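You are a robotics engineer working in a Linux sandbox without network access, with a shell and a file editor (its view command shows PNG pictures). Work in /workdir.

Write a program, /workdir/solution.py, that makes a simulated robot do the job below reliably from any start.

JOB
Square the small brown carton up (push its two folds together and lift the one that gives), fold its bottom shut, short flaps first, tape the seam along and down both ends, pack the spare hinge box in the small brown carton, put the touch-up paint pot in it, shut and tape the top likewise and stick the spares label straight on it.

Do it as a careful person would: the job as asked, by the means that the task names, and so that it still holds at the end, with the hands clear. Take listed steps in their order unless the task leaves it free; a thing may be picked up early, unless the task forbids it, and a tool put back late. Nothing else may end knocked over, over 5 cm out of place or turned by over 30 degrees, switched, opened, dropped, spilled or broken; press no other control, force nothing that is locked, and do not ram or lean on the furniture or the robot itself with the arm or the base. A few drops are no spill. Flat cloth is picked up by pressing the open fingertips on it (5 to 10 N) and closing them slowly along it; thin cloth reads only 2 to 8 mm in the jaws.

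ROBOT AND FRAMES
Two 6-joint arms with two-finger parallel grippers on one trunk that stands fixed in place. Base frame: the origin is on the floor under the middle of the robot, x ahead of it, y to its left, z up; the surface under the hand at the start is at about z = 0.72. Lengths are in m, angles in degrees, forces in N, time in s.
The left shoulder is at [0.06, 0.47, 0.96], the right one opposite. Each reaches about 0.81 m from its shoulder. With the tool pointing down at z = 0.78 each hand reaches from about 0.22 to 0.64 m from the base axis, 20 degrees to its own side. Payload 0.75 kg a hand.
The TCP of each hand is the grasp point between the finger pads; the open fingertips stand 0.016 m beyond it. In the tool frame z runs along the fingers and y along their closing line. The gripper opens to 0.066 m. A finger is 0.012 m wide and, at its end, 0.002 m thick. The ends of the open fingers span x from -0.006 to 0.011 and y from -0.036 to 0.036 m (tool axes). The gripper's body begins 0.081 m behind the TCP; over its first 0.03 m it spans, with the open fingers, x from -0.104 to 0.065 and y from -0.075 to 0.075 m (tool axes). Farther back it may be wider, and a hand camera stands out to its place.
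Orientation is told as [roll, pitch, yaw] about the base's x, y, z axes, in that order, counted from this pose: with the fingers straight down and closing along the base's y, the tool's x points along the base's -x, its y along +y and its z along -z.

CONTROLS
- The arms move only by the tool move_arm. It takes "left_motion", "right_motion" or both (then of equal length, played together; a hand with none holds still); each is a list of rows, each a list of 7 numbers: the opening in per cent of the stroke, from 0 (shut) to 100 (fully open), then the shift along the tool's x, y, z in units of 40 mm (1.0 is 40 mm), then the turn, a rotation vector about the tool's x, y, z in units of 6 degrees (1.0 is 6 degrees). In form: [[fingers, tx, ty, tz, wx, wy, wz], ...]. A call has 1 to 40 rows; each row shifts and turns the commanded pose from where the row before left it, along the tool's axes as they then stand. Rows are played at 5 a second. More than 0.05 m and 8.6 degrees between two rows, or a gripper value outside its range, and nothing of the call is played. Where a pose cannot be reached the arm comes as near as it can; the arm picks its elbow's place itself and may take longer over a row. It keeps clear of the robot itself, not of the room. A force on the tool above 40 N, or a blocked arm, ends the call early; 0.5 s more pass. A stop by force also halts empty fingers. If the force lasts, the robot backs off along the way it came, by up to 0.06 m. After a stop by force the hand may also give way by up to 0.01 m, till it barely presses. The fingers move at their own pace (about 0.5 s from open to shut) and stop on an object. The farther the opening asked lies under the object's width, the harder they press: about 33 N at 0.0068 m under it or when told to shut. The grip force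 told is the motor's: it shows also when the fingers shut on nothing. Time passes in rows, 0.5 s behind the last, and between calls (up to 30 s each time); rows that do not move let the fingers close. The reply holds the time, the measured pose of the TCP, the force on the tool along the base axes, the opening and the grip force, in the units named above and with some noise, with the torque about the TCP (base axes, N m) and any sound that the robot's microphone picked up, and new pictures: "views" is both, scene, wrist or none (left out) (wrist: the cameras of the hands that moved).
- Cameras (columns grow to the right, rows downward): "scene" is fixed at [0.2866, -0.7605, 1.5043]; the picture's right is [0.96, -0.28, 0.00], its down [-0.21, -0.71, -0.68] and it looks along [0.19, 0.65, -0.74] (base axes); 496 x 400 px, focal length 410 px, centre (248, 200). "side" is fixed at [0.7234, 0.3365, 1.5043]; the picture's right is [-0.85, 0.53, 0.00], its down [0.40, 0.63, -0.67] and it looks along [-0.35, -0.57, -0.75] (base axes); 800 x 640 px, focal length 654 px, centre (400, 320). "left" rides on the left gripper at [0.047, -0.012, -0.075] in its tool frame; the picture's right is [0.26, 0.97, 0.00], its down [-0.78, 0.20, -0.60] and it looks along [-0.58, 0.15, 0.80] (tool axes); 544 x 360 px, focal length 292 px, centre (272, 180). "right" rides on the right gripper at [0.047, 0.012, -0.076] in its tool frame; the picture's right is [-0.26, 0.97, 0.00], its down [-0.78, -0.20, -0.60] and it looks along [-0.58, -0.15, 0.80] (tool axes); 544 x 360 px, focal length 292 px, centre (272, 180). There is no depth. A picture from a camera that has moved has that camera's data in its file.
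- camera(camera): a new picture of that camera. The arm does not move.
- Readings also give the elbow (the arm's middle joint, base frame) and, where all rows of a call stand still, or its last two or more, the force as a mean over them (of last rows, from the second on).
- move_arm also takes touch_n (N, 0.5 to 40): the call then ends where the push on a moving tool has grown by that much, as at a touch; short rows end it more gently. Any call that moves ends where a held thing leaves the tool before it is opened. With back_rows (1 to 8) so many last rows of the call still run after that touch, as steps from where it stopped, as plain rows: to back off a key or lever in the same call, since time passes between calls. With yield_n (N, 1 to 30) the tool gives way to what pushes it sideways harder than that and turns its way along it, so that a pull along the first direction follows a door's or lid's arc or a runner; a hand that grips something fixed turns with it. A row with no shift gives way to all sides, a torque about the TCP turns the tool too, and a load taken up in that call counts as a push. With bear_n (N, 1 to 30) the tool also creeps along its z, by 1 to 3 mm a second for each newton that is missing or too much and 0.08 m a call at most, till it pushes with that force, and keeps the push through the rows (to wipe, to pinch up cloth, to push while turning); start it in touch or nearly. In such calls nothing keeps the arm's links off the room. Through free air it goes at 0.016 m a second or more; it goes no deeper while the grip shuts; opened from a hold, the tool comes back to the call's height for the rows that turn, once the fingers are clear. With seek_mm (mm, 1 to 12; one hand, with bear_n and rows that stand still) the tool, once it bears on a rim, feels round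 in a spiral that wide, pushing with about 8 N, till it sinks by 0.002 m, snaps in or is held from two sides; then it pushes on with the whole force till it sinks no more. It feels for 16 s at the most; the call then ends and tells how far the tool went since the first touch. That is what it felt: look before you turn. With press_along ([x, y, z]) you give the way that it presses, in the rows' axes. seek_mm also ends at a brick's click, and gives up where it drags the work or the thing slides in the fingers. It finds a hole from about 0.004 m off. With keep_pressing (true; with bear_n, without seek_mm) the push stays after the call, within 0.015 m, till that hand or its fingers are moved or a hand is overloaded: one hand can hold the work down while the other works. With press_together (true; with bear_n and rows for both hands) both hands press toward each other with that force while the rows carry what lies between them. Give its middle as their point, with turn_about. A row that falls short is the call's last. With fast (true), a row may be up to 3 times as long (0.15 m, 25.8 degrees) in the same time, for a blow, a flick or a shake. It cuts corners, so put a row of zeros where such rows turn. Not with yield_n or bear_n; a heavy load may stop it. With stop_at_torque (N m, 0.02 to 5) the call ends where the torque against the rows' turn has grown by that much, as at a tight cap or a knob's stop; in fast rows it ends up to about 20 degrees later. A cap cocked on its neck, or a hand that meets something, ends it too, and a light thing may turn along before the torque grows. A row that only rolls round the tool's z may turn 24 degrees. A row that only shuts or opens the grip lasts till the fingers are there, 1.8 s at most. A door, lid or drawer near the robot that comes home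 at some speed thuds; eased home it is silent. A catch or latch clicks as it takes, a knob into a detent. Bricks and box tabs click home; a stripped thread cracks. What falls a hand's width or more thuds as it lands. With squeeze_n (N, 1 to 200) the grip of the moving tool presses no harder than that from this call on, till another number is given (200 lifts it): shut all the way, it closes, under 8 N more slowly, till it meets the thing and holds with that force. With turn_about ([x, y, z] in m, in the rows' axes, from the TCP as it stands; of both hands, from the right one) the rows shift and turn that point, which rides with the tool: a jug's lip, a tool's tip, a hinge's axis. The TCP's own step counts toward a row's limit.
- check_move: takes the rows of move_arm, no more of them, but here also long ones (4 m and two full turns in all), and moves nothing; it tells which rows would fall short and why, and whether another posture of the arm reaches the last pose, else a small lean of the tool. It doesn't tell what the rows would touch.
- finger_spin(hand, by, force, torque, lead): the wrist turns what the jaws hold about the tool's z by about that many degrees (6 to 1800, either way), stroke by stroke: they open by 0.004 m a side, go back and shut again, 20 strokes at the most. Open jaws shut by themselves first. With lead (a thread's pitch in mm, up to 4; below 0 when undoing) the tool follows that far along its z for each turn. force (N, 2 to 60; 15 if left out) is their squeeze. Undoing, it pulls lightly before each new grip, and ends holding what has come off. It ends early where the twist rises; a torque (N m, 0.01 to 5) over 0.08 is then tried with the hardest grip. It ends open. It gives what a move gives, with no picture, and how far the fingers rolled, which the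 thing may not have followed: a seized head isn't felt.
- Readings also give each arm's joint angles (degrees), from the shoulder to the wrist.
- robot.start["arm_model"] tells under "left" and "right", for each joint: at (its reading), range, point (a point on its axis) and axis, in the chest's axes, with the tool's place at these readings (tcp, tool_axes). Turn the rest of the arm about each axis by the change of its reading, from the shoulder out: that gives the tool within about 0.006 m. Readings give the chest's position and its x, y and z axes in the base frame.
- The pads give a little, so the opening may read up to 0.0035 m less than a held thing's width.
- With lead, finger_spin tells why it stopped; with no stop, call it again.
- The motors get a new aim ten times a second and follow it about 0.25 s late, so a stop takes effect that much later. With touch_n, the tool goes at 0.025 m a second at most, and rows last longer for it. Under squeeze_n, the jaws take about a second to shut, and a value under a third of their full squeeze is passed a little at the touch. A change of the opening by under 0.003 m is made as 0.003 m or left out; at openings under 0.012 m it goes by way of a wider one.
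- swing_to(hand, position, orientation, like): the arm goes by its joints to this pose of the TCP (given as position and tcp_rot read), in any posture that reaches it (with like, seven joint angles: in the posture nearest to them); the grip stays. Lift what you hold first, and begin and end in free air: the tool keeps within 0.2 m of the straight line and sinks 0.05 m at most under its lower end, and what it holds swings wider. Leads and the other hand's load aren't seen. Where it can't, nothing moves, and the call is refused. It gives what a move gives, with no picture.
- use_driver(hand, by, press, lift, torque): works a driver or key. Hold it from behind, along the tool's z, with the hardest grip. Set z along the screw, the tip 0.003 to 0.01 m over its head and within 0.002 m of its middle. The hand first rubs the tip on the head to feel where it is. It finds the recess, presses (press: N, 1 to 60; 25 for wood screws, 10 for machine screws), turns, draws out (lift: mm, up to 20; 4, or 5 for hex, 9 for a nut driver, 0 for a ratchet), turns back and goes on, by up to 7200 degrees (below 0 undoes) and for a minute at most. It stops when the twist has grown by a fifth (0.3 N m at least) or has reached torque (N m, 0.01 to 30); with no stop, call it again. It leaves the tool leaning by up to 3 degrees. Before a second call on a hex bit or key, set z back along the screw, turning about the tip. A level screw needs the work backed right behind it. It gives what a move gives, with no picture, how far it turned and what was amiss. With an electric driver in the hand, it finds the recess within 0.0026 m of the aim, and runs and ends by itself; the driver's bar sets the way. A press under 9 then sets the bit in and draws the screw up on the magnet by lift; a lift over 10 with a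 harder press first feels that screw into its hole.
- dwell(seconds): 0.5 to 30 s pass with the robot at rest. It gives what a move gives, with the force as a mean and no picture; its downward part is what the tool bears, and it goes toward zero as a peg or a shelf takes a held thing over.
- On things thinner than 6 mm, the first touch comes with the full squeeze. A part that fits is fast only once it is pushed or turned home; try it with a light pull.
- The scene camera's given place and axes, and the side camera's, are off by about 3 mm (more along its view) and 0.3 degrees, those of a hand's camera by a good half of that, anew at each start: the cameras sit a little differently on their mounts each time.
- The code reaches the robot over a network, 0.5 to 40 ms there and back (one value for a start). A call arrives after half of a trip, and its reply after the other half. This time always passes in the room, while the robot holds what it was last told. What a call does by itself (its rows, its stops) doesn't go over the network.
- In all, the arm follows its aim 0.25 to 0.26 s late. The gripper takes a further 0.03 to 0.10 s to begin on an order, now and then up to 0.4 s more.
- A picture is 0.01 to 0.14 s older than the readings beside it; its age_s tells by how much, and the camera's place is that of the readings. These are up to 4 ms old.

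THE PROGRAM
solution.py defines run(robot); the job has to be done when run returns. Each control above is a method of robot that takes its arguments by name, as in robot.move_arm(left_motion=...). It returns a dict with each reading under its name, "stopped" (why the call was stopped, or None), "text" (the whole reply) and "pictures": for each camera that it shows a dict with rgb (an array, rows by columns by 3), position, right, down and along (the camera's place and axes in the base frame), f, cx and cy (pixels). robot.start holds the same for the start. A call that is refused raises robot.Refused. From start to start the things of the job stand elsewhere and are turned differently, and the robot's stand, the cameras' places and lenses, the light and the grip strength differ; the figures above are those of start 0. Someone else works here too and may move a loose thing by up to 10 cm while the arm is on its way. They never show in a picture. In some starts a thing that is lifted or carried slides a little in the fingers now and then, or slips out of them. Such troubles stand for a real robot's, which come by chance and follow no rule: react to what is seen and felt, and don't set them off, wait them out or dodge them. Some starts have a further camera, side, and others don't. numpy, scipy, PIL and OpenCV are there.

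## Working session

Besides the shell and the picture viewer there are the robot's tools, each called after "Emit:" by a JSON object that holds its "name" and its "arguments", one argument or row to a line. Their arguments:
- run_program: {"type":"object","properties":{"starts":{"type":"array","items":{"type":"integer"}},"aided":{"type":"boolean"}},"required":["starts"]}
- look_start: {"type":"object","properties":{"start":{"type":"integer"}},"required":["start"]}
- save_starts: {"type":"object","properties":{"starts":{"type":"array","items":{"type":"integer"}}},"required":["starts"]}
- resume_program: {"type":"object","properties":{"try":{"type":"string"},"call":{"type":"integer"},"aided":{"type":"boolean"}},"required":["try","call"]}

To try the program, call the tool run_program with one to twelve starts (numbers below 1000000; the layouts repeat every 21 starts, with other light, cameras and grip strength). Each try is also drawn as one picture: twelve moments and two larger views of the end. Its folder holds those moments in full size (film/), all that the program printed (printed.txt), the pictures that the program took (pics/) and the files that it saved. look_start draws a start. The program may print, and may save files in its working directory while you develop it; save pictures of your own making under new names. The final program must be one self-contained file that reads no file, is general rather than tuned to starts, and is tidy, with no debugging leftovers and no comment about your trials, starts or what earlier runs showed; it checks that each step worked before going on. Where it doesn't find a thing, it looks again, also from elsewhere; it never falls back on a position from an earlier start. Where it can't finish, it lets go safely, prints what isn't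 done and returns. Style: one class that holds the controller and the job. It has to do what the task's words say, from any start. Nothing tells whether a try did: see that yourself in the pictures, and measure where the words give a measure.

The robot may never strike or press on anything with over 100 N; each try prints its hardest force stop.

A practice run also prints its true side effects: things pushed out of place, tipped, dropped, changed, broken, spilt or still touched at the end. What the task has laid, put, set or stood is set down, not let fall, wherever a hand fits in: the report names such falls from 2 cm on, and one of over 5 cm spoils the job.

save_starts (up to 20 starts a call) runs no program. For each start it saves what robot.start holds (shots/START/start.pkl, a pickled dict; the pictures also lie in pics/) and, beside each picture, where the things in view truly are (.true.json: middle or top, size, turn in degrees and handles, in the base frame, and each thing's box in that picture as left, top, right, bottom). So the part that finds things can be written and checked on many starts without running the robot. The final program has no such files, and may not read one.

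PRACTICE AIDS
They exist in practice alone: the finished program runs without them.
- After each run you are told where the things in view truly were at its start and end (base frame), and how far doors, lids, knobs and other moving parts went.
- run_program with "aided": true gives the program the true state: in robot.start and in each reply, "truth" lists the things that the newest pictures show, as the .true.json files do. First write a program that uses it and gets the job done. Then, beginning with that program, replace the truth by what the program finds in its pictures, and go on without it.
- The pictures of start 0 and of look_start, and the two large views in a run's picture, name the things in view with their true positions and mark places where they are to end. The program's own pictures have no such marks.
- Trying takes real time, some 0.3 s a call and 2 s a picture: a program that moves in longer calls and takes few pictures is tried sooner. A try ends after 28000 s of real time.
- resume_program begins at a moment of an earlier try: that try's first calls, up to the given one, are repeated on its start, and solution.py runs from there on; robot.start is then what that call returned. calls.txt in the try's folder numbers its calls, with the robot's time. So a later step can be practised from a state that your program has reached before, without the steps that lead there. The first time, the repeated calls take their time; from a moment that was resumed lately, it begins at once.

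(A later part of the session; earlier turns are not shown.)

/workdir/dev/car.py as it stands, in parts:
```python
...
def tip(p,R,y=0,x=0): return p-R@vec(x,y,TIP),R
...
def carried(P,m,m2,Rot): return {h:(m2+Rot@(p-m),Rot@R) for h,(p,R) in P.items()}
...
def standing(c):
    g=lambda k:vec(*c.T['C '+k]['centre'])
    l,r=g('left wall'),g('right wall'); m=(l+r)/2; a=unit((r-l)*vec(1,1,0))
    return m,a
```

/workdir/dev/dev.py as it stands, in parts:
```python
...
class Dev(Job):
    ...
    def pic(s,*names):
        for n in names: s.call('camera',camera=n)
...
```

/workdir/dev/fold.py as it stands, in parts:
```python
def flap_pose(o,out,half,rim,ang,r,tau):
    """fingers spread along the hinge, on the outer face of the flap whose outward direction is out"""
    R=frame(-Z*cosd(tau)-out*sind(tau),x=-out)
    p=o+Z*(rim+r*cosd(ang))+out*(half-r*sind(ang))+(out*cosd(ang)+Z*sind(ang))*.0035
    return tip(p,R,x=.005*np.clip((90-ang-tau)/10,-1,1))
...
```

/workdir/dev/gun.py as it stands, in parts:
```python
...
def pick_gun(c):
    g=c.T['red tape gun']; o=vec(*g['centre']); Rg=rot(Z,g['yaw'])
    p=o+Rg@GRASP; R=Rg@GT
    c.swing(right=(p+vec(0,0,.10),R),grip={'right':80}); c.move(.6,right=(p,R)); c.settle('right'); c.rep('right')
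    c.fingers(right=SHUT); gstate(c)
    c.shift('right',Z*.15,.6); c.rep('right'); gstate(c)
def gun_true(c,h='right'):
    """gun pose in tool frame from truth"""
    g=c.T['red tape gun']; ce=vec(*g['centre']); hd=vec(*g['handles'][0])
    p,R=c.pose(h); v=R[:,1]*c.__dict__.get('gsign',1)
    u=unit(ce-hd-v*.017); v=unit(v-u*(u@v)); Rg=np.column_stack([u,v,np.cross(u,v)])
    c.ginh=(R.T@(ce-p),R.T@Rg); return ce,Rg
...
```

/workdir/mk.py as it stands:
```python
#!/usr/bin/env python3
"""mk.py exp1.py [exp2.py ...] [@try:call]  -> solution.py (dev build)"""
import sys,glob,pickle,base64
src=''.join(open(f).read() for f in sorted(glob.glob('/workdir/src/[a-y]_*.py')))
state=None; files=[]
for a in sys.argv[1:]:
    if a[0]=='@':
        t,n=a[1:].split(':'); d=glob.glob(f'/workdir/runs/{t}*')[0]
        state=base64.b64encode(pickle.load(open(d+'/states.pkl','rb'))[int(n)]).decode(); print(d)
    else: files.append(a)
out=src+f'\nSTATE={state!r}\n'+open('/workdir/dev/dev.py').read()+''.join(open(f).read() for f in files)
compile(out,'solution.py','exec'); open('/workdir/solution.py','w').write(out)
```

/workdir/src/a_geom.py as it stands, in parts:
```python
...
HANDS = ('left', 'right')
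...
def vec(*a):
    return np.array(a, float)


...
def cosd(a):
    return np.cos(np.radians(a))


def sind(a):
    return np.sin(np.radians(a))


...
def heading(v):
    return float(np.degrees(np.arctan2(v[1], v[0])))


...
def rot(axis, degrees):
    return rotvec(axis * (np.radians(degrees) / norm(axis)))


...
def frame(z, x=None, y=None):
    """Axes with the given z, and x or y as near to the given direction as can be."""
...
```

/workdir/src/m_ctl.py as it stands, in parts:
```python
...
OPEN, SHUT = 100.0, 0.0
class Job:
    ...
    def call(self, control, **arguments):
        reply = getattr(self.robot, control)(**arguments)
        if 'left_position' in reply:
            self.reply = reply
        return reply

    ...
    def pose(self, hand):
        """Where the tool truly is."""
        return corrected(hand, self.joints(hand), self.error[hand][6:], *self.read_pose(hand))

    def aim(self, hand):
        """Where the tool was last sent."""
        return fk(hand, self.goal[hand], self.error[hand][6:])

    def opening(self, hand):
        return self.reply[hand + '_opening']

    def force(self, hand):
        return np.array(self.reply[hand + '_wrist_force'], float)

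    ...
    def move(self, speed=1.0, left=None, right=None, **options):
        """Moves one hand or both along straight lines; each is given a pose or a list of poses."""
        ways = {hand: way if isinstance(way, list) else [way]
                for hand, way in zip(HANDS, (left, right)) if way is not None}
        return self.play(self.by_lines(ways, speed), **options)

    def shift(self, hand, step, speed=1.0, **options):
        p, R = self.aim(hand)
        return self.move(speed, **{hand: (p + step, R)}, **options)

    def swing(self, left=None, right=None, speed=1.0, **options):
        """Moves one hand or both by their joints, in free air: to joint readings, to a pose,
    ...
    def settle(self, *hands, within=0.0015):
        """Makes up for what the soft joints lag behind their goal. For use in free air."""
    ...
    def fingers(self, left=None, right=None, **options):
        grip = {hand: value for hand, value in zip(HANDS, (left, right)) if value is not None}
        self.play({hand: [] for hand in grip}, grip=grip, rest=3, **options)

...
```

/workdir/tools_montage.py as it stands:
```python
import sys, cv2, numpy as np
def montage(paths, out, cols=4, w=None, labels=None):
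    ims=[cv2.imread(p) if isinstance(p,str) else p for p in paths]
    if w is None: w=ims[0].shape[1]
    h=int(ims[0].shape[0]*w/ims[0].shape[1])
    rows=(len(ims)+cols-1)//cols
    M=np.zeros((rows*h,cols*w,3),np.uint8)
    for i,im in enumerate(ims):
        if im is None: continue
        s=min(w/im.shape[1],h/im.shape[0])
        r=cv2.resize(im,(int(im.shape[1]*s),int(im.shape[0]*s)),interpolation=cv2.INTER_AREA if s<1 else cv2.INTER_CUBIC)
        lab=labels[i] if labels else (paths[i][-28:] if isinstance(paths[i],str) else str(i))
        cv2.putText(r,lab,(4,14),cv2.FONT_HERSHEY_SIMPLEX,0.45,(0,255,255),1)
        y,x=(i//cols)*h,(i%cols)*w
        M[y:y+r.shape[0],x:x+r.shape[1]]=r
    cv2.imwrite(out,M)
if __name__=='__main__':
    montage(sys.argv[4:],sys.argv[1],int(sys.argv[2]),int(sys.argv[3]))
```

Emit:
{"name": "resume_program", "arguments": {
  "try": "032_start10",
  "call": 90,
  "aided": true
}}

```text
start 10: the program ran to its end; ended at 191 s after 16 calls; force stops 0; side effects: none; picture: runs/033_start10/film.png
truly, at the start (base frame, m): small brown carton middle [0.42, -0.015, 0.722], turned -85.0 degrees; spare hinge box middle [0.453, -0.429, 0.741], turned -104.0 degrees; small brown carton inside top [0.375, -0.019, 0.808], turned -85.0 degrees; touch-up paint pot middle [0.56, -0.414, 0.748], turned -125.0 degrees; spares label middle [0.587, 0.168, 0.795], turned -119.0 degrees; small brown carton back wall middle [0.436, -0.184, 0.732], turned to 178.0 degrees (shut 90.0, open 0.0); small brown carton back top flap middle [0.529, -0.175, 0.732], turned to 0.0 degrees (shut 90.0, open 0.0); small brown carton back bottom flap middle [0.342, -0.192, 0.732], turned to 0.0 degrees (shut 90.0, open 0.0);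 small brown carton left bottom flap middle [0.327, 0.012, 0.729], turned to 0.0 degrees (shut 90.0, open 0.0); small brown carton front bottom flap middle [0.326, -0.023, 0.722], turned to 0.0 degrees (shut 90.0, open 0.0); small brown carton left wall middle [0.416, 0.02, 0.729], turned to 2.0 degrees (shut 90.0, open 0.0); red tape gun middle [0.434, -0.557, 0.749], turned -1.0 degrees; small brown carton left top flap middle [0.506, 0.029, 0.729], turned to 0.0 degrees (shut 90.0, open 0.0); carton leaflet middle [0.799, -0.185, 0.853], turned -92.0 degrees; small brown carton front top flap middle [0.513, -0.006, 0.722], turned to 0.0 degrees (shut 90.0, open 0.0)
truly, at the end (base frame, m): small brown carton middle [0.249, -0.031, 0.852], turned -91.0 degrees; spare hinge box middle [0.453, -0.429, 0.741], turned -104.0 degrees; small brown carton inside top [0.335, -0.032, 0.899], turned -91.0 degrees; touch-up paint pot middle [0.56, -0.414, 0.748], turned -125.0 degrees; spares label middle [0.587, 0.168, 0.795], turned -119.0 degrees; small brown carton right bottom flap middle [0.334, -0.123, 0.931], turned to 46.4 degrees (shut 90.0, open 0.0); small brown carton left bottom flap middle [0.335, 0.053, 0.924], turned to 58.4 degrees (shut 90.0, open 0.0); small brown carton back bottom flap middle [0.421, -0.034, 0.95], turned to -0.5 degrees (shut 90.0, open 0.0); small brown carton front bottom flap middle [0.248, -0.031, 0.946], turned to 0.7 degrees (shut 90.0, open 0.0); small brown carton right wall middle [0.335, -0.154, 0.854], turned to 89.4 degrees (shut 90.0, open 0.0); small brown carton left wall middle [0.338, 0.089, 0.854], turned to 89.4 degrees (shut 90.0, open 0.0); small brown carton back wall middle [0.423, -0.034, 0.856], turned to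 90.6 degrees (shut 90.0, open 0.0); small brown carton right top flap middle [0.337, -0.154, 0.764], turned to -0.1 degrees (shut 90.0, open 0.0); small brown carton left top flap middle [0.34, 0.089, 0.765], turned to 0.9 degrees (shut 90.0, open 0.0); small brown carton back top flap middle [0.425, -0.034, 0.763], turned to -0.2 degrees (shut 90.0, open 0.0); small brown carton front top flap middle [0.251, -0.031, 0.759], turned to -1.4 degrees (shut 90.0, open 0.0)
truly, parts that move: small brown carton back wall turns from 90 (shut) to 0 (open) degrees: 178 at the start, 90.1 to 178 on the way, 90.6 at the end; small brown carton back top flap turns from 90 (shut) to 0 (open) degrees: 0 at the start, -0.2 to 7.9 on the way, -0.2 at the end; small brown carton back bottom flap turns from 90 (shut) to 0 (open) degrees: 0 at the start, -0.5 to 2.7 on the way, -0.5 at the end; small brown carton left bottom flap turns from 90 (shut) to 0 (open) degrees: 0 at the start, 0 to 116 on the way, 58.4 at the end; small brown carton front bottom flap turns from 90 (shut) to 0 (open) degrees: 0 at the start, 0 to 0.8 on the way, 0.7 at the end; small brown carton left wall turns from 90 (shut) to 0 (open) degrees: 2 at the start, 2 to 89.9 on the way, 89.4 at the end; small brown carton left top flap turns from 90 (shut) to 0 (open) degrees: 0 at the start, 0 to 1.2 on the way, 0.9 at the end; small brown carton front top flap turns from 90 (shut) to 0 (open) degrees: 0 at the start, -6.4 to 0.5 on the way, -1.4 at the end
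[ 0.341 -0.048  0.854] [-0.004 -1.     0.   ]
#96 45 C[0.254, -0.046, 0.852] yaw -90.0 tilt 89 wall 89 botLRFB 39 43 1 1 top 0 0 0 0
#96  l p[0.348 0.045 0.969] e[7. 2. 8.] F[-5.  9.  1.] q[ 48.  17.  91.  25.  50. 130.] o0.0395
#96  r p[ 0.347 -0.143  0.962] e[ 7. -4.  2.] F[-5. -9.  1.] q[ 37.   5. 108.  34.  50. 118.] o0.04
#97 90 C[0.255, -0.044, 0.852] yaw -90.0 tilt 89 wall 88 botLRFB 76 78 1 1 top 1 0 -1 1
#97  l p[0.349 0.02  0.934] e[ 8.  2. 10.] F[-3. 10.  5.] q[ 52.  24.  85.  19.  51. 135.] o0.0395
#97  r p[ 0.351 -0.119  0.932] e[11. -5.  9.] F[ -6. -13.  10.] q[ 41.  11. 104.  28.  47. 125.] o0.0395
#98   released C[0.249, -0.043, 0.852] yaw -90.0 tilt 89 wall 88 botLRFB 37 38 1 1 top 1 0 -1 0
#99 115 C[0.263, -0.043, 0.852] yaw -89.0 tilt 89 wall 88 botLRFB 81 83 1 3 top 1 0 -6 8
#99  l p[0.356 0.022 0.928] e[15. -1. 28.] F[-4.  9. 14.] q[ 52.  26.  82.  14.  53. 140.] o0.0395
#99  r p[ 0.36  -0.12   0.926] e[19. -1. 25.] F[ -8. -11.  21.] q[ 42.  13. 102.  22.  47. 131.] o0.04
#100   released C[0.249, -0.041, 0.852] yaw -90.0 tilt 89 wall 88 botLRFB 54 54 1 1 top 1 0 -1 0
#101 140 C[0.259, -0.038, 0.852] yaw -90.0 tilt 89 wall 88 botLRFB 116 88 1 1 top 1 0 -3 7
#101  l p[0.342 0.031 0.895] e[ 1. -5. 11.] F[ 2. -4.  4.] q[ 54.  28.  84.  11.  54. 140.] o0.0398
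#101  r p[ 0.357 -0.123  0.922] e[16. 10. 38.] F[-3. -4. 34.] q[ 44.  13. 102.  17.  48. 133.] o0.04
#103   released C[0.249, -0.035, 0.852] yaw -91.0 tilt 89 wall 89 botLRFB 77 75 1 0 top 1 0 -1 0
#105 later C[0.249, -0.031, 0.852] yaw -91.0 tilt 89 wall 89 botLRFB 58 46 1 0 top 1 0 -1 0
```

```bash
cd /workdir && python3 tools_montage.py tmp/m.png 2 640 runs/033_start10/pics/*.png
```

```text
(no output)
```

View /workdir/tmp/m.png

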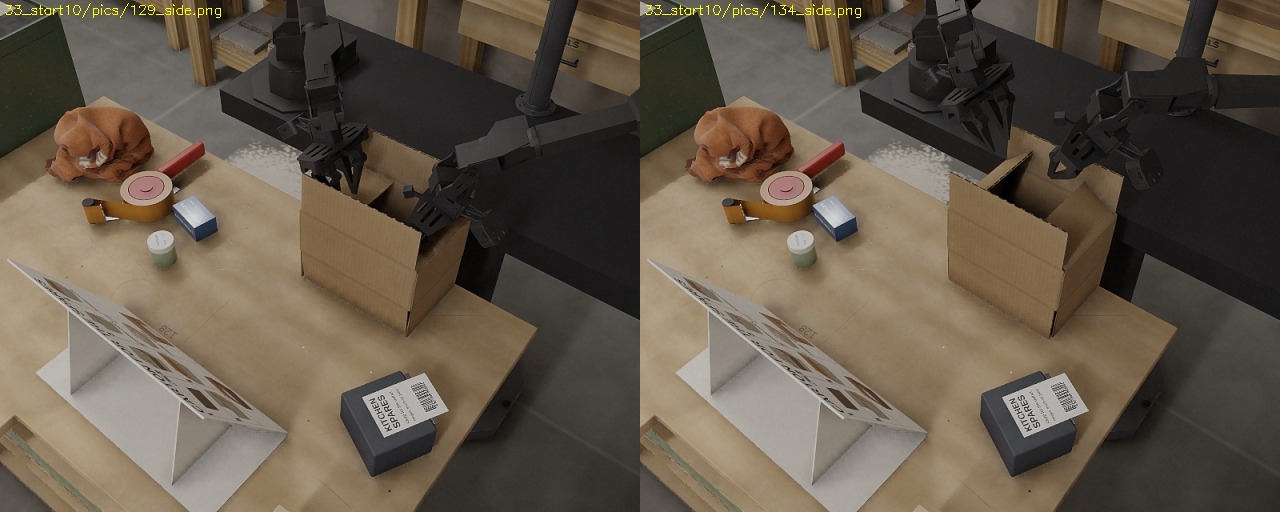

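```bash
cd /workdir
cat > dev/e20.py <<'E'
def experiment(c):
    m,a=standing(c); o=vec(m[0],m[1],.72); b=np.cross(Z,a); print(m,a)
    def Lg(ang):
        out={}; r=np.interp(ang,[0,90],[.07,.055])
        for h,s,lean in(('left',-1,-a*.4-b*.3),('right',1,a*.6+b*.05)):
            R=frame(-Z-lean,x=-a*s); w=b*s
            p=o+Z*(.187+r*cosd(ang))+w*(.085-r*sind(ang))+(w*cosd(ang)+Z*sind(ang))*.006
            out[h]=tip(p,R)
        return out
    def go(F,angs,speed=.4): c.move(speed,**{h:[F(t)[h] for t in angs] for h in HANDS})
    up=lambda P,d:{h:(p+Z*d,R) for h,(p,R) in P.items()}
    c.move(**{h:(p+Z*.04+Y*s*.08,R) for s,(h,(p,R)) in zip((1,-1),{h:c.aim(h) for h in HANDS}.items())})
    c.swing(**{h:[up(Lg(-20),.07)[h],Lg(-20)[h],Lg(90)[h]] for h in HANDS},grip={'left':SHUT,'right':SHUT})
    go(Lg,[-20]); c.settle(*HANDS)
    for t in(5,15,25,40,60,80,92):
        go(Lg,[t-8,t]); c.state(t); print('    ',*[((c.pose(h)[0]-c.aim(h)[0])*1000).round() for h in HANDS],*[c.force(h).round() for h in HANDS])
        if t in(25,92): c.pic('side')
E
./mk.py dev/gun.py dev/car.py dev/fold.py dev/e20.py @033:105 && ./dry.py | grep ERR
```

```text
/workdir/runs/033_start10
```

Emit:
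{"name": "resume_program", "arguments": {
  "try": "033_start10",
  "call": 105,
  "aided": true
}}

```text
start 10: the program ran to its end; ended at 208 s after 15 calls; force stops 2, the hardest at 46 N; side effects: spares carton back bottom is still touched; spares carton front bottom is still touched; picture: runs/034_start10/film.png
truly, at the start (base frame, m): small brown carton middle [0.42, -0.015, 0.722], turned -85.0 degrees; spare hinge box middle [0.453, -0.429, 0.741], turned -104.0 degrees; small brown carton inside top [0.375, -0.019, 0.808], turned -85.0 degrees; touch-up paint pot middle [0.56, -0.414, 0.748], turned -125.0 degrees; spares label middle [0.587, 0.168, 0.795], turned -119.0 degrees; small brown carton back wall middle [0.436, -0.184, 0.732], turned to 178.0 degrees (shut 90.0, open 0.0); small brown carton back top flap middle [0.529, -0.175, 0.732], turned to 0.0 degrees (shut 90.0, open 0.0); small brown carton back bottom flap middle [0.342, -0.192, 0.732], turned to 0.0 degrees (shut 90.0, open 0.0); small brown carton left bottom flap middle [0.327, 0.012, 0.729], turned to 0.0 degrees (shut 90.0, open 0.0); small brown carton front bottom flap middle [0.326, -0.023, 0.722], turned to 0.0 degrees (shut 90.0, open 0.0); small brown carton left wall middle [0.416, 0.02, 0.729], turned to 2.0 degrees (shut 90.0, open 0.0); red tape gun middle [0.434, -0.557, 0.749], turned -1.0 degrees; small brown carton left top flap middle [0.506, 0.029, 0.729], turned to 0.0 degrees (shut 90.0, open 0.0); carton leaflet middle [0.799, -0.185, 0.853], turned -92.0 degrees; small brown carton front top flap middle [0.513, -0.006, 0.722], turned to 0.0 degrees (shut 90.0, open 0.0)
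truly, at the end (base frame, m): small brown carton middle [0.245, -0.062, 0.852], turned -91.0 degrees; spare hinge box middle [0.453, -0.429, 0.741], turned -104.0 degrees; small brown carton inside top [0.331, -0.063, 0.899], turned -91.0 degrees; touch-up paint pot middle [0.56, -0.414, 0.748], turned -125.0 degrees; spares label middle [0.587, 0.168, 0.795], turned -119.0 degrees; small brown carton back bottom flap middle [0.415, -0.063, 0.95], turned to 2.0 degrees (shut 90.0, open 0.0); small brown carton front bottom flap middle [0.245, -0.062, 0.946], turned to 2.7 degrees (shut 90.0, open 0.0); small brown carton back wall middle [0.419, -0.063, 0.856], turned to 89.7 degrees (shut 90.0, open 0.0); small brown carton left bottom flap middle [0.331, 0.023, 0.924], turned to 58.3 degrees (shut 90.0, open 0.0); small brown carton right bottom flap middle [0.329, -0.153, 0.931], turned to 46.3 degrees (shut 90.0, open 0.0); small brown carton right wall middle [0.331, -0.184, 0.854], turned to 90.3 degrees (shut 90.0, open 0.0); small brown carton left wall middle [0.333, 0.059, 0.854], turned to 90.3 degrees (shut 90.0, open 0.0); small brown carton back top flap middle [0.42, -0.063, 0.763], turned to 1.5 degrees (shut 90.0, open 0.0); small brown carton front top flap middle [0.247, -0.062, 0.758], turned to -1.4 degrees (shut 90.0, open 0.0); small brown carton right top flap middle [0.333, -0.182, 0.764], turned to 3.6 degrees (shut 90.0, open 0.0); small brown carton left top flap middle [0.336, 0.061, 0.765], turned to -2.2 degrees (shut 90.0, open 0.0)
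truly, parts that move: small brown carton back wall turns from 90 (shut) to 0 (open) degrees: 178 at the start, 89.7 to 178 on the way, 89.7 at the end; small brown carton back top flap turns from 90 (shut) to 0 (open) degrees: 0 at the start, -0.2 to 7.9 on the way, 1.5 at the end; small brown carton back bottom flap turns from 90 (shut) to 0 (open) degrees: 0 at the start, -0.5 to 3.8 on the way, 2 at the end; small brown carton left bottom flap turns from 90 (shut) to 0 (open) degrees: 0 at the start, 0 to 116 on the way, 58.3 at the end; small brown carton front bottom flap turns from 90 (shut) to 0 (open) degrees: 0 at the start, 0 to 3.6 on the way, 2.7 at the end; small brown carton left wall turns from 90 (shut) to 0 (open) degrees: 2 at the start, 2 to 90.3 on the way, 90.3 at the end; small brown carton left top flap turns from 90 (shut) to 0 (open) degrees: 0 at the start, -9.8 to 1.2 on the way, -2.2 at the end; small brown carton front top flap turns from 90 (shut) to 0 (open) degrees: 0 at the start, -6.4 to 0.5 on the way, -1.4 at the end
[ 0.337 -0.033  0.854] [-0.012 -1.     0.   ]
#112 5 C[0.249, -0.033, 0.852] yaw -91.0 tilt 89 wall 90 botLRFB 58 46 4 3 top 0 0 -1 0
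     [-6. -2.  3.] [ 6. -2. -3.] [-6. 10. -2.] [14.  9.  2.]
#113 15 C[0.248, -0.038, 0.852] yaw -91.0 tilt 88 wall 90 botLRFB 58 46 4 3 top -1 4 -1 0
     [-19.  -7.   5.] [15. -9.  0.] [-9. 10.  2.] [16.  8.  3.]
#114 25 C[0.248, -0.043, 0.852] yaw -92.0 tilt 88 wall 90 botLRFB 58 46 3 3 top -4 7 -1 0
     [-31. -12.  10.] [ 25. -14.   5.] [-11.   8.   6.] [20.  8.  5.]
#116 40 C[0.247, -0.051, 0.851] yaw -92.0 tilt 88 wall 90 botLRFB 58 46 3 4 top -8 12 -1 0
     [-46. -20.  18.] [ 38. -22.  15.] [-17.  11.  13.] [22.  5.  9.]
#117 60 C[0.246, -0.059, 0.85] yaw -90.0 tilt 88 wall 90 botLRFB 58 46 3 4 top -10 16 -1 2
     [-61. -28.  35.] [ 50. -24.  33.] [-20.   9.  28.] [23.  2. 20.]
#118 STOP stopped in row 3 (left hand): the force on the tool passed its limit at 46 N (the readings
#118 80 C[0.244, -0.058, 0.852] yaw -91.0 tilt 89 wall 90 botLRFB 58 46 2 3 top 0 3 -1 1
     [-0.  0.  0.] [ 0. -0.  0.] [-0. -2.  1.] [-4. -4. -0.]
#119 STOP stopped in row 10 (right hand): the force on the tool passed its limit at 41 N (the readin
#119 92 C[0.245, -0.062, 0.852] yaw -91.0 tilt 89 wall 90 botLRFB 58 46 3 2 top -2 4 -1 2
     [ 0.  0. -0.] [ 0. -0.  0.] [-0. -1. -0.] [-1. -1.  1.]
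```

```bash
cd /workdir
cat > dev/e21.py <<'E'
def experiment(c):
    m,a=standing(c); o=vec(m[0],m[1],.72); b=np.cross(Z,a); print(m,a)
    def S(d,s0):
        out={}
        for h,s in zip(HANDS,(-1,1)):
            R=frame(-Z*cosd(12)-b*sind(12),x=b)
            out[h]=tip(o+Z*(.183-d)+a*s*(.12-s0)-b*.010,R)
        return out
    c.swing(**{h:[S(-.11,.022)[h],S(.05,.022)[h]] for h in HANDS},grip={'left':OPEN,'right':OPEN})
    c.move(.6,**S(-.07,.022)); c.settle(*HANDS)
    for d in(0,.02,.04,.05):
        c.move(.4,**S(d,.022)); c.state(d);print('    ',*[((c.pose(h)[0]-c.aim(h)[0])*1000).round() for h in HANDS],*[c.force(h).round() for h in HANDS])
    c.pic('side')
    for g,s0 in((70,.018),(45,.012),(20,.006)):
        c.move(.3,**S(.05,s0),grip={h:g for h in HANDS},squeeze_n=4,rest=3); c.state(g); print([c.opening(h) for h in HANDS])
    c.fingers(OPEN,OPEN,squeeze_n=200); c.move(.6,**S(-.1,.01)); c.state('out'); c.call('dwell',seconds=10); c.state('later'); c.pic('side')
E
./mk.py dev/gun.py dev/car.py dev/fold.py dev/e21.py @033:105 && ./dry.py | grep ERR
```

```text
/workdir/runs/033_start10
```

Emit:
{"name": "resume_program", "arguments": {
  "try": "033_start10",
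  "call": 105,
  "aided": true
}}

```text
start 10: the program ran to its end; ended at 227 s after 17 calls; force stops 0; side effects: none; picture: runs/035_start10/film.png
truly, at the start (base frame, m): small brown carton middle [0.42, -0.015, 0.722], turned -85.0 degrees; spare hinge box middle [0.453, -0.429, 0.741], turned -104.0 degrees; small brown carton inside top [0.375, -0.019, 0.808], turned -85.0 degrees; touch-up paint pot middle [0.56, -0.414, 0.748], turned -125.0 degrees; spares label middle [0.587, 0.168, 0.795], turned -119.0 degrees; small brown carton back wall middle [0.436, -0.184, 0.732], turned to 178.0 degrees (shut 90.0, open 0.0); small brown carton back top flap middle [0.529, -0.175, 0.732], turned to 0.0 degrees (shut 90.0, open 0.0); small brown carton back bottom flap middle [0.342, -0.192, 0.732], turned to 0.0 degrees (shut 90.0, open 0.0); small brown carton left bottom flap middle [0.327, 0.012, 0.729], turned to 0.0 degrees (shut 90.0, open 0.0); small brown carton front bottom flap middle [0.326, -0.023, 0.722], turned to 0.0 degrees (shut 90.0, open 0.0); small brown carton left wall middle [0.416, 0.02, 0.729], turned to 2.0 degrees (shut 90.0, open 0.0); red tape gun middle [0.434, -0.557, 0.749], turned -1.0 degrees; small brown carton left top flap middle [0.506, 0.029, 0.729], turned to 0.0 degrees (shut 90.0, open 0.0); carton leaflet middle [0.799, -0.185, 0.853], turned -92.0 degrees; small brown carton front top flap middle [0.513, -0.006, 0.722], turned to 0.0 degrees (shut 90.0, open 0.0)
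truly, at the end (base frame, m): small brown carton middle [0.241, -0.033, 0.852], turned -89.0 degrees; spare hinge box middle [0.453, -0.429, 0.741], turned -104.0 degrees; small brown carton inside top [0.326, -0.031, 0.899], turned -89.0 degrees; touch-up paint pot middle [0.56, -0.414, 0.748], turned -125.0 degrees; spares label middle [0.587, 0.168, 0.795], turned -119.0 degrees; small brown carton right bottom flap middle [0.33, -0.114, 0.89], turned to 104.8 degrees (shut 90.0, open 0.0); small brown carton left bottom flap middle [0.323, 0.046, 0.89], turned to 104.5 degrees (shut 90.0, open 0.0); small brown carton back bottom flap middle [0.412, -0.036, 0.95], turned to -0.5 degrees (shut 90.0, open 0.0); small brown carton front bottom flap middle [0.239, -0.033, 0.946], turned to 0.7 degrees (shut 90.0, open 0.0); small brown carton right wall middle [0.33, -0.156, 0.854], turned to 87.7 degrees (shut 90.0, open 0.0); small brown carton left wall middle [0.325, 0.087, 0.854], turned to 87.7 degrees (shut 90.0, open 0.0); small brown carton back wall middle [0.414, -0.036, 0.857], turned to 92.3 degrees (shut 90.0, open 0.0); small brown carton right top flap middle [0.332, -0.156, 0.764], turned to 1.0 degrees (shut 90.0, open 0.0); small brown carton left top flap middle [0.327, 0.087, 0.764], turned to 0.6 degrees (shut 90.0, open 0.0); small brown carton back top flap middle [0.417, -0.036, 0.763], turned to 0.1 degrees (shut 90.0, open 0.0); small brown carton front top flap middle [0.242, -0.033, 0.758], turned to -1.3 degrees (shut 90.0, open 0.0)
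truly, parts that move: small brown carton back wall turns from 90 (shut) to 0 (open) degrees: 178 at the start, 90.1 to 178 on the way, 92.3 at the end; small brown carton back top flap turns from 90 (shut) to 0 (open) degrees: 0 at the start, -0.2 to 0.1 on the way, 0.1 at the end; small brown carton back bottom flap turns from 90 (shut) to 0 (open) degrees: 0 at the start, -0.5 to 0 on the way, -0.5 at the end; small brown carton left bottom flap turns from 90 (shut) to 0 (open) degrees: 0 at the start, 0 to 172 on the way, 104.5 at the end; small brown carton front bottom flap turns from 90 (shut) to 0 (open) degrees: 0 at the start, 0 to 0.7 on the way, 0.7 at the end; small brown carton left wall turns from 90 (shut) to 0 (open) degrees: 2 at the start, 2 to 89.9 on the way, 87.7 at the end; small brown carton left top flap turns from 90 (shut) to 0 (open) degrees: 0 at the start, -2.1 to 0.9 on the way, 0.6 at the end; small brown carton front top flap turns from 90 (shut) to 0 (open) degrees: 0 at the start, -1.4 to 0 on the way, -1.3 at the end
[ 0.337 -0.033  0.854] [-0.012 -1.     0.   ]
#111 0 C[0.245, -0.051, 0.852] yaw -90.0 tilt 89 wall 89 botLRFB 79 89 1 0 top 1 2 -1 0
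     [-1. -1.  9.] [-1.  4.  3.] [ 2. -2.  4.] [2. 3. 5.]
#112 0.02 C[0.245, -0.05, 0.852] yaw -90.0 tilt 89 wall 88 botLRFB 106 131 1 0 top 1 1 -1 0
     [ 0. -2. 10.] [ 0.  6. 10.] [-1.  0.  7.] [ 2.  3. 13.]
#113 0.04 C[0.245, -0.055, 0.852] yaw -90.0 tilt 89 wall 90 botLRFB 127 154 1 0 top -2 4 -1 0
     [ 1. -4. 13.] [-2.  7.  4.] [ 1. -2.  8.] [1. 3. 8.]
#114 0.05 C[0.245, -0.057, 0.852] yaw -89.0 tilt 89 wall 90 botLRFB 137 153 1 0 top -2 4 -1 0
     [ 0. -4. 12.] [-3. 10.  6.] [ 2. -3.  7.] [ 2.  5. 10.]
#116 70 C[0.243, -0.051, 0.852] yaw -89.0 tilt 89 wall 88 botLRFB 146 154 1 0 top 0 0 -1 0
[0.0467, 0.0475]
#117 45 C[0.24, -0.047, 0.852] yaw -88.0 tilt 89 wall 86 botLRFB 159 155 1 0 top 0 -1 -1 0
[0.0297, 0.03]
#118 20 C[0.24, -0.044, 0.852] yaw -88.0 tilt 89 wall 86 botLRFB 170 155 1 0 top 0 0 -1 0
[0.0147, 0.0125]
#120 out C[0.241, -0.033, 0.852] yaw -89.0 tilt 89 wall 88 botLRFB 104 105 1 0 top 1 1 -1 0
#121 later C[0.241, -0.033, 0.852] yaw -89.0 tilt 89 wall 88 botLRFB 104 105 1 0 top 1 1 -1 0
```

```bash
cd /workdir
cat > dev/lf.py <<'E'
def up(P,d): return {h:(p+Z*d,R) for h,(p,R) in P.items()}
def backed(P,d): return {h:(p-R[:,2]*d,R) for h,(p,R) in P.items()}
def errs(c): print('    ',*[((c.pose(h)[0]-c.aim(h)[0])*1000).round() for h in HANDS],*[c.force(h).round() for h in HANDS])
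def stand(c):
    m,a=standing(c); a=a if a[0]-a[1]>0 else -a
    return vec(m[0],m[1],.72),a,np.cross(Z,a)
def yaw_long(c,end,psi,rim=.187):
    o,a,b=stand(c)
    G={'left':(o+b*.0865-a*.02+Z*(rim+.067),frame(-Z*cosd(35)+a*sind(35),x=a)),'right':(o-b*.0865+a*.0+Z*(rim+.067),frame(-Z*cosd(15)-a*sind(15),x=-a))}
    turn=psi-heading(a)
    W=[carried(G,o,o+(end-o)*f+Z*.008,rot(Z,turn*f)) for f in np.linspace(0,1,7)]+[carried(G,o,end,rot(Z,turn))]
    U=backed(G,.07)
    c.swing(**{h:[U[h],G[h]]+[w[h] for w in W] for h in HANDS},grip={'left':OPEN,'right':OPEN})
    c.move(.6,**G); c.settle(*HANDS); c.fingers(SHUT,SHUT); c.state('grip')
    c.move(.5,**{h:[w[h] for w in W] for h in HANDS}); c.fingers(OPEN,OPEN); c.state('turned')
    c.move(.6,**backed(W[-1],.07))
def long_flaps(c,rim=.187):
    o,a,b=stand(c); print(o,a)
    def Lg(ang):
        out={}; r=np.interp(ang,[0,90],[.068,.055]); tau=np.interp(ang,[0,90],[35,30])
        for h,s,along in(('left',1,-.06),('right',-1,.05)):
            out[h]=flap_pose(o+a*along,b*s,.085,rim,ang,r,tau)
        return out
    c.swing(**{h:[up(Lg(-20),.04)[h],Lg(-20)[h],Lg(90)[h]] for h in HANDS},grip={'left':40,'right':40})
    c.move(.6,**Lg(-20)); c.settle(*HANDS)
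    c.move(.5,**{h:[Lg(t)[h] for t in(0,15,30,45,60,75,90,96)] for h in HANDS}); c.state('folded'); errs(c)
    return Lg
def hold_pose(o,a,b,rim,along=-.07,tilt=40,turn=45):
    w=rot(Z,-turn)@-a
    return tip(o+a*along+Z*(rim+.002),frame(-Z*cosd(tilt)-w*sind(tilt),x=-w),x=-.005)
E
cat > dev/e22.py <<'E'
def experiment(c):
    c.move(**up({h:c.aim(h) for h in HANDS},.03))
    yaw_long(c,vec(.38,-.06,.72),0)
    Lg=long_flaps(c); c.pic('side')
    c.move(.5,left=[Lg(70)['left'],Lg(40)['left'],up(Lg(30),.04)['left']]); c.state('left off')
    o,a,b=stand(c); H=hold_pose(o,a,b,.187)
    c.move(left=(H[0]+Z*.08+b*.03,H[1]),grip={'left':OPEN}); c.move(.5,left=[(H[0]+Z*.04+b*.01,H[1]),H],press={'left':H[1].T@(-Z*8)},rest=2); c.state('held'); errs(c)
    c.move(right=up(Lg(80),.12)['right']); c.state('right off'); c.pic('side')
    pick_gun(c); gun_true(c); print(c.ginh)
E
./mk.py dev/gun.py dev/car.py dev/fold.py dev/lf.py dev/e22.py @035:121 && ./dry.py | grep ERR
```

```text
/workdir/runs/035_start10
ERROR ['experiment:711', 'yaw_long:691', 'swing:447', 'posture:350'] RuntimeError('the left hand cannot reach [0.413 0.027 1.031] [(-291, array([ 43.,  25.,  68.,  27.,  64., 130.])), (-294, array([  43.,   25.,   68., -153.,  -65.,  -50.]))]')
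```

```bash
cd /workdir && python3 - <<'E'
s=open('dev/lf.py').read()
s=s.replace("frame(-Z*cosd(35)+a*sind(35),x=a)","frame(-Z*cosd(35)+a*sind(35),x=-a)")
s=s.replace("def stand(c):\n","def stand(c):\n    if hasattr(c.robot,'cmd') and 'planned' in c.__dict__: return c.planned\n")
s=s.replace("    c.move(.6,**backed(W[-1],.07))","    c.move(.6,**backed(W[-1],.07)); c.planned=(end,rot(Z,psi)@X,rot(Z,psi)@Y)")
open('dev/lf.py','w').write(s)
E
./mk.py dev/gun.py dev/car.py dev/fold.py dev/lf.py dev/e22.py @035:121 && ./dry.py | grep ERR
```

```text
/workdir/runs/035_start10
ERROR ['experiment:716', 'move:434', 'by_lines:379', 'solve:330'] RuntimeError('the left hand cannot reach [ 0.312 -0.011  1.009] [ 62.  14.  90.   2.  39. 180.]')
```

```bash
cd /workdir && sed -i 's/x=-w),x=-.005)/x=w),x=.005)/' dev/lf.py && python3 - <<'E'
s=open('dev/e22.py').read()
s=s.replace("c.move(left=(H[0]+Z*.08+b*.03,H[1]),grip={'left':OPEN})","c.shift('left',Y*.05+Z*.03); c.swing(left=[(H[0]+Z*.09+b*.03,H[1]),H],grip={'left':OPEN})")
open('dev/e22.py','w').write(s)
E
./mk.py dev/gun.py dev/car.py dev/fold.py dev/lf.py dev/e22.py @035:121 && ./dry.py | grep ERR
```

```text
/workdir/runs/035_start10
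```

Emit:
{"name": "resume_program", "arguments": {
  "try": "035_start10",
  "call": 121,
  "aided": true
}}

```text
start 10: the program ran to its end; ended at 292 s after 30 calls; force stops 0; side effects: spares carton back bottom is still touched; spares gun is still touched; picture: runs/036_start10/film.png
truly, at the start (base frame, m): small brown carton middle [0.42, -0.015, 0.722], turned -85.0 degrees; spare hinge box middle [0.453, -0.429, 0.741], turned -104.0 degrees; small brown carton inside top [0.375, -0.019, 0.808], turned -85.0 degrees; touch-up paint pot middle [0.56, -0.414, 0.748], turned -125.0 degrees; spares label middle [0.587, 0.168, 0.795], turned -119.0 degrees; small brown carton back wall middle [0.436, -0.184, 0.732], turned to 178.0 degrees (shut 90.0, open 0.0); small brown carton back top flap middle [0.529, -0.175, 0.732], turned to 0.0 degrees (shut 90.0, open 0.0); small brown carton back bottom flap middle [0.342, -0.192, 0.732], turned to 0.0 degrees (shut 90.0, open 0.0); small brown carton left bottom flap middle [0.327, 0.012, 0.729], turned to 0.0 degrees (shut 90.0, open 0.0); small brown carton front bottom flap middle [0.326, -0.023, 0.722], turned to 0.0 degrees (shut 90.0, open 0.0); small brown carton left wall middle [0.416, 0.02, 0.729], turned to 2.0 degrees (shut 90.0, open 0.0); red tape gun middle [0.434, -0.557, 0.749], turned -1.0 degrees; small brown carton left top flap middle [0.506, 0.029, 0.729], turned to 0.0 degrees (shut 90.0, open 0.0); carton leaflet middle [0.799, -0.185, 0.853], turned -92.0 degrees; small brown carton front top flap middle [0.513, -0.006, 0.722], turned to 0.0 degrees (shut 90.0, open 0.0)
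truly, at the end (base frame, m): small brown carton middle [0.437, -0.139, 0.856], turned 28.0 degrees; spare hinge box middle [0.453, -0.429, 0.741], turned -104.0 degrees; small brown carton inside top [0.396, -0.063, 0.901], turned 28.0 degrees; touch-up paint pot middle [0.56, -0.414, 0.748], turned -125.0 degrees; spares label middle [0.587, 0.168, 0.795], turned -119.0 degrees; small brown carton left bottom flap middle [0.325, -0.1, 0.897], turned to 98.2 degrees (shut 90.0, open 0.0); small brown carton back bottom flap middle [0.373, -0.026, 0.907], turned to 90.5 degrees (shut 90.0, open 0.0); red tape gun middle [0.431, -0.558, 0.885], turned -1.0 degrees; small brown carton back wall middle [0.352, 0.012, 0.856], turned to 89.2 degrees (shut 90.0, open 0.0); small brown carton front bottom flap middle [0.421, -0.109, 0.934], turned to 51.9 degrees (shut 90.0, open 0.0); small brown carton right bottom flap middle [0.464, -0.026, 0.901], turned to 93.1 degrees (shut 90.0, open 0.0); small brown carton left top flap middle [0.288, -0.121, 0.766], turned to 0.6 degrees (shut 90.0, open 0.0); small brown carton back top flap middle [0.352, 0.013, 0.763], turned to -1.1 degrees (shut 90.0, open 0.0); small brown carton right wall middle [0.502, -0.005, 0.856], turned to 90.8 degrees (shut 90.0, open 0.0); orange t-shirt middle [0.427, -0.747, 0.764], its own corners (two of the hem, then the upper outer ends) [[0.333, -0.755, 0.723], [0.437, -0.729, 0.722], [0.346, -0.876, 0.732], [0.358, -0.688, 0.721]], the middle of its top edge [0.537, -0.779, 0.725], 12% lying open; small brown carton front top flap middle [0.437, -0.138, 0.763], turned to 1.9 degrees (shut 90.0, open 0.0)
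truly, parts that move: small brown carton back wall turns from 90 (shut) to 0 (open) degrees: 178 at the start, 88.9 to 178 on the way, 89.2 at the end; small brown carton back top flap turns from 90 (shut) to 0 (open) degrees: 0 at the start, -1.1 to 4 on the way, -1.1 at the end; small brown carton back bottom flap turns from 90 (shut) to 0 (open) degrees: 0 at the start, -0.6 to 90.5 on the way, 90.5 at the end; small brown carton left bottom flap turns from 90 (shut) to 0 (open) degrees: 0 at the start, 0 to 172 on the way, 98.2 at the end; small brown carton front bottom flap turns from 90 (shut) to 0 (open) degrees: 0 at the start, 0 to 89.2 on the way, 51.9 at the end; small brown carton left wall turns from 90 (shut) to 0 (open) degrees: 2 at the start, 2 to 91.1 on the way, 90.8 at the end; small brown carton left top flap turns from 90 (shut) to 0 (open) degrees: 0 at the start, -2.1 to 0.9 on the way, 0.6 at the end; small brown carton front top flap turns from 90 (shut) to 0 (open) degrees: 0 at the start, -2.9 to 1.9 on the way, 1.9 at the end
#128 grip C[0.244, -0.033, 0.854] yaw -89.0 tilt 89 wall 88 botLRFB 102 103 1 -1 top 1 1 -1 0
#130 turned C[0.379, -0.143, 0.856] yaw 0.0 tilt 90 wall 88 botLRFB 98 93 1 0 top 1 1 0 -1
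[ 0.38 -0.06  0.72] [1. 0. 0.]
#137 folded C[0.435, -0.133, 0.856] yaw 28.0 tilt 90 wall 90 botLRFB 98 93 85 75 top 1 1 -3 4
     [17.  1. 15.] [ 7. -1.  7.] [ 4. -1. 11.] [ 2. -1. 10.]
#139 left off C[0.435, -0.133, 0.856] yaw 28.0 tilt 90 wall 91 botLRFB 98 93 86 36 top 1 1 -3 3
#142 held C[0.436, -0.137, 0.856] yaw 29.0 tilt 90 wall 91 botLRFB 98 93 89 90 top 1 1 1 0
     [3. 5. 2.] [ 7. -2.  4.] [-2.  7. 20.] [ 1. -3.  7.]
#143 right off C[0.437, -0.138, 0.856] yaw 29.0 tilt 90 wall 91 botLRFB 98 93 52 90 top 1 1 1 0
#149  r p[ 0.374 -0.576  0.75 ] e[ 3. -3.  3.] F[ 0. -1. -5.] q[-27.  22. 145. -35. -20.  20.] o0.053
#150  gun ce[-3.  2. -4.] he[-2.  1. -3.] roller[ 0.576 -0.613  0.755] low 0.72 F[-1. -0. -1.] T[-0.07, 0.14, -0.1]
#151  r p[ 0.369 -0.577  0.897] e[-2. -3.  0.] F[  1.   0. -11.] q[ -29.  -10.  141. -141.  -25.  129.] o0.0217
#151  gun ce[ -1.   1. -16.] he[1. 2. 3.] roller[ 0.572 -0.612  0.904] low 0.83 F[  1.   0. -11.] T[-0.13, 0.25, -0.15]
(array([-0.046,  0.019,  0.042]), array([[-0.747, -0.005, -0.664],
       [-0.006,  1.   ,  0.   ],
       [ 0.664,  0.004, -0.747]]))
```

```bash
cd /workdir && sed -i "s/(('left',1,-.06),('right',-1,.05))/(('left',1,-.01),('right',-1,-.01))/; s/tau=np.interp(ang,\[0,90\],\[35,30\])/tau=42/" dev/lf.py && python3 - <<'E'
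s=open('dev/e22.py').read()
s=s.replace("""    c.move(**up({h:c.aim(h) for h in HANDS},.03))
    yaw_long(c,vec(.38,-.06,.72),0)
""","")
open('dev/e23.py','w').write(s)
E
./mk.py dev/gun.py dev/car.py dev/fold.py dev/lf.py dev/e23.py @036:131 && ./dry.py | grep ERR
```

```text
/workdir/runs/036_start10
```

Emit:
{"name": "resume_program", "arguments": {
  "try": "036_start10",
  "call": 131,
  "aided": true
}}

```text
start 10: the program ran to its end; ended at 291 s after 19 calls; force stops 0; side effects: spares carton back bottom is still touched; spares gun is still touched; picture: runs/037_start10/film.png
truly, at the start (base frame, m): small brown carton middle [0.42, -0.015, 0.722], turned -85.0 degrees; spare hinge box middle [0.453, -0.429, 0.741], turned -104.0 degrees; small brown carton inside top [0.375, -0.019, 0.808], turned -85.0 degrees; touch-up paint pot middle [0.56, -0.414, 0.748], turned -125.0 degrees; spares label middle [0.587, 0.168, 0.795], turned -119.0 degrees; small brown carton back wall middle [0.436, -0.184, 0.732], turned to 178.0 degrees (shut 90.0, open 0.0); small brown carton back top flap middle [0.529, -0.175, 0.732], turned to 0.0 degrees (shut 90.0, open 0.0); small brown carton back bottom flap middle [0.342, -0.192, 0.732], turned to 0.0 degrees (shut 90.0, open 0.0); small brown carton left bottom flap middle [0.327, 0.012, 0.729], turned to 0.0 degrees (shut 90.0, open 0.0); small brown carton front bottom flap middle [0.326, -0.023, 0.722], turned to 0.0 degrees (shut 90.0, open 0.0); small brown carton left wall middle [0.416, 0.02, 0.729], turned to 2.0 degrees (shut 90.0, open 0.0); red tape gun middle [0.434, -0.557, 0.749], turned -1.0 degrees; small brown carton left top flap middle [0.506, 0.029, 0.729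], turned to 0.0 degrees (shut 90.0, open 0.0); carton leaflet middle [0.799, -0.185, 0.853], turned -92.0 degrees; small brown carton front top flap middle [0.513, -0.006, 0.722], turned to 0.0 degrees (shut 90.0, open 0.0)
truly, at the end (base frame, m): small brown carton middle [0.42, -0.064, 0.856], turned 8.0 degrees; spare hinge box middle [0.453, -0.429, 0.741], turned -104.0 degrees; small brown carton inside top [0.408, 0.021, 0.901], turned 8.0 degrees; touch-up paint pot middle [0.56, -0.414, 0.748], turned -125.0 degrees; spares label middle [0.587, 0.168, 0.795], turned -119.0 degrees; small brown carton left bottom flap middle [0.331, 0.009, 0.897], turned to 97.8 degrees (shut 90.0, open 0.0); small brown carton left wall middle [0.289, 0.004, 0.856], turned to 88.9 degrees (shut 90.0, open 0.0); small brown carton back bottom flap middle [0.404, 0.065, 0.907], turned to 90.4 degrees (shut 90.0, open 0.0); red tape gun middle [0.431, -0.558, 0.889], turned -2.0 degrees; small brown carton front bottom flap middle [0.42, -0.064, 0.95], turned to 1.4 degrees (shut 90.0, open 0.0); small brown carton back wall middle [0.398, 0.108, 0.856], turned to 91.1 degrees (shut 90.0, open 0.0); small brown carton right bottom flap middle [0.487, 0.034, 0.901], turned to 92.9 degrees (shut 90.0, open 0.0); small brown carton left top flap middle [0.289, 0.004, 0.766], turned to 0.5 degrees (shut 90.0, open 0.0); small brown carton back top flap middle [0.398, 0.108, 0.763], turned to -0.6 degrees (shut 90.0, open 0.0); small brown carton front top flap middle [0.42, -0.06, 0.763], turned to 5.6 degrees (shut 90.0, open 0.0); small brown carton right wall middle [0.53, 0.039, 0.856], turned to 88.9 degrees (shut 90.0, open 0.0)
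truly, parts that move: small brown carton back wall turns from 90 (shut) to 0 (open) degrees: 178 at the start, 90.6 to 178 on the way, 91.1 at the end; small brown carton back top flap turns from 90 (shut) to 0 (open) degrees: 0 at the start, -0.6 to 10.1 on the way, -0.6 at the end; small brown carton back bottom flap turns from 90 (shut) to 0 (open) degrees: 0 at the start, -0.6 to 90.4 on the way, 90.4 at the end; small brown carton left bottom flap turns from 90 (shut) to 0 (open) degrees: 0 at the start, 0 to 104.5 on the way, 97.8 at the end; small brown carton front bottom flap turns from 90 (shut) to 0 (open) degrees: 0 at the start, 0 to 1.5 on the way, 1.4 at the end; small brown carton left wall turns from 90 (shut) to 0 (open) degrees: 2 at the start, 2 to 89.4 on the way, 88.9 at the end; small brown carton left top flap turns from 90 (shut) to 0 (open) degrees: 0 at the start, 0 to 0.6 on the way, 0.5 at the end; small brown carton front top flap turns from 90 (shut) to 0 (open) degrees: 0 at the start, -1.3 to 5.6 on the way, 5.6 at the end
[ 0.383 -0.057  0.72 ] [ 1.    -0.004  0.   ]
#137 folded C[0.425, -0.057, 0.857] yaw 10.0 tilt 90 wall 89 botLRFB 98 93 2 75 top 0 1 0 9
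     [ 3.  0. -3.] [0. 4. 1.] [ 4. -2.  6.] [2. 0. 4.]
#139 left off C[0.419, -0.057, 0.856] yaw 8.0 tilt 90 wall 89 botLRFB 98 93 1 38 top 0 1 1 4
#142 held C[0.42, -0.062, 0.856] yaw 8.0 tilt 90 wall 89 botLRFB 98 93 1 90 top 0 1 4 1
     [-5.  2.  1.] [ 1.  1. -1.] [-6.  8. 20.] [ 1. -2.  2.]
#143 right off C[0.42, -0.063, 0.856] yaw 8.0 tilt 90 wall 89 botLRFB 98 93 1 90 top 0 1 5 0
#148  r p[ 0.372 -0.575  0.746] e[ 0. -1. -1.] F[ 1. -0. -4.] q[-27.  23. 145. -35. -20.  20.] o0.053
#149  gun ce[-1.  2. -1.] he[-1.  1.  0.] roller[ 0.575 -0.611  0.75 ] low 0.72 F[ 1.  0. -0.] T[-0.15, 0.01, -0.13]
#150  r p[ 0.368 -0.576  0.896] e[-3. -2. -1.] F[  1.  -1. -10.] q[ -29.  -10.  142. -141.  -25.  130.] o0.0217
#150  gun ce[  0.   2. -10.] he[2. 1. 5.] roller[ 0.57  -0.613  0.901] low 0.838 F[  1.  -1. -10.] T[-0.09, 0.28, -0.1]
(array([-0.05 ,  0.02 ,  0.038]), array([[-0.775,  0.001, -0.632],
       [ 0.001,  1.   , -0.   ],
       [ 0.632, -0.001, -0.775]]))
```

```bash
cd /workdir
cat >> dev/lf.py <<'E'
def long_flaps2(c,rim=.187):
    o,a,b=stand(c); print(o,a)
    def Lg(s,ang): return flap_pose(o-a*.01*0+a*.02,b*s,.085,rim,ang,np.interp(ang,[0,90],[.066,.05]),42)
    R=Lg(1,0)[1]; back=tip(o+a*.02+b*.089+Z*(rim-.018),R,x=.005)
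    off=lambda P,d:(P[0]+d,P[1])
    c.swing(left=[off(back,b*.03+Z*.09),back,Lg(1,90)],right=[off(Lg(-1,-20),Z*.04),Lg(-1,-20),Lg(-1,90)],grip={'left':OPEN,'right':OPEN})
    c.move(.7,left=[off(back,b*.02),back],right=Lg(-1,-20))
    P=Lg(-1,90)
    c.move(.6,right=[Lg(-1,t) for t in(0,20,40,60,75,90)]); c.move(right=P,press={'right':P[1].T@(-Z*6)},rest=2); c.state('right folded'); errs(c)
    c.move(.6,left=[off(back,b*.015),Lg(1,-15)]+[Lg(1,t) for t in(0,20,40,60,75,90,97)]); c.state('left folded'); errs(c)
    return Lg
E
cat > dev/e23.py <<'E'
def experiment(c):
    Lg=long_flaps2(c); c.pic('side')
    c.move(.7,left=[Lg(1,70),Lg(1,40),(Lg(1,30)[0]+Z*.06+Y*.05,Lg(1,30)[1])]); c.state('left off')
    o,a,b=stand(c); H=hold_pose(o,a,b,.187)
    c.swing(left=[(H[0]+Z*.09+b*.03,H[1]),H],grip={'left':OPEN}); c.move(.5,left=[(H[0]+Z*.04+b*.01,H[1]),H],press={'left':H[1].T@(-Z*4)},rest=2); c.state('held'); errs(c)
    c.move(right=(Lg(-1,80)[0]+Z*.12-Y*.05,Lg(-1,80)[1]),press={'right':np.zeros(3)}); c.state('right off'); c.pic('side')
    pick_gun(c); gun_true(c); print(c.ginh)
E
./mk.py dev/gun.py dev/car.py dev/fold.py dev/lf.py dev/e23.py @036:131 && ./dry.py | grep ERR
```

```text
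/workdir/runs/036_start10
```

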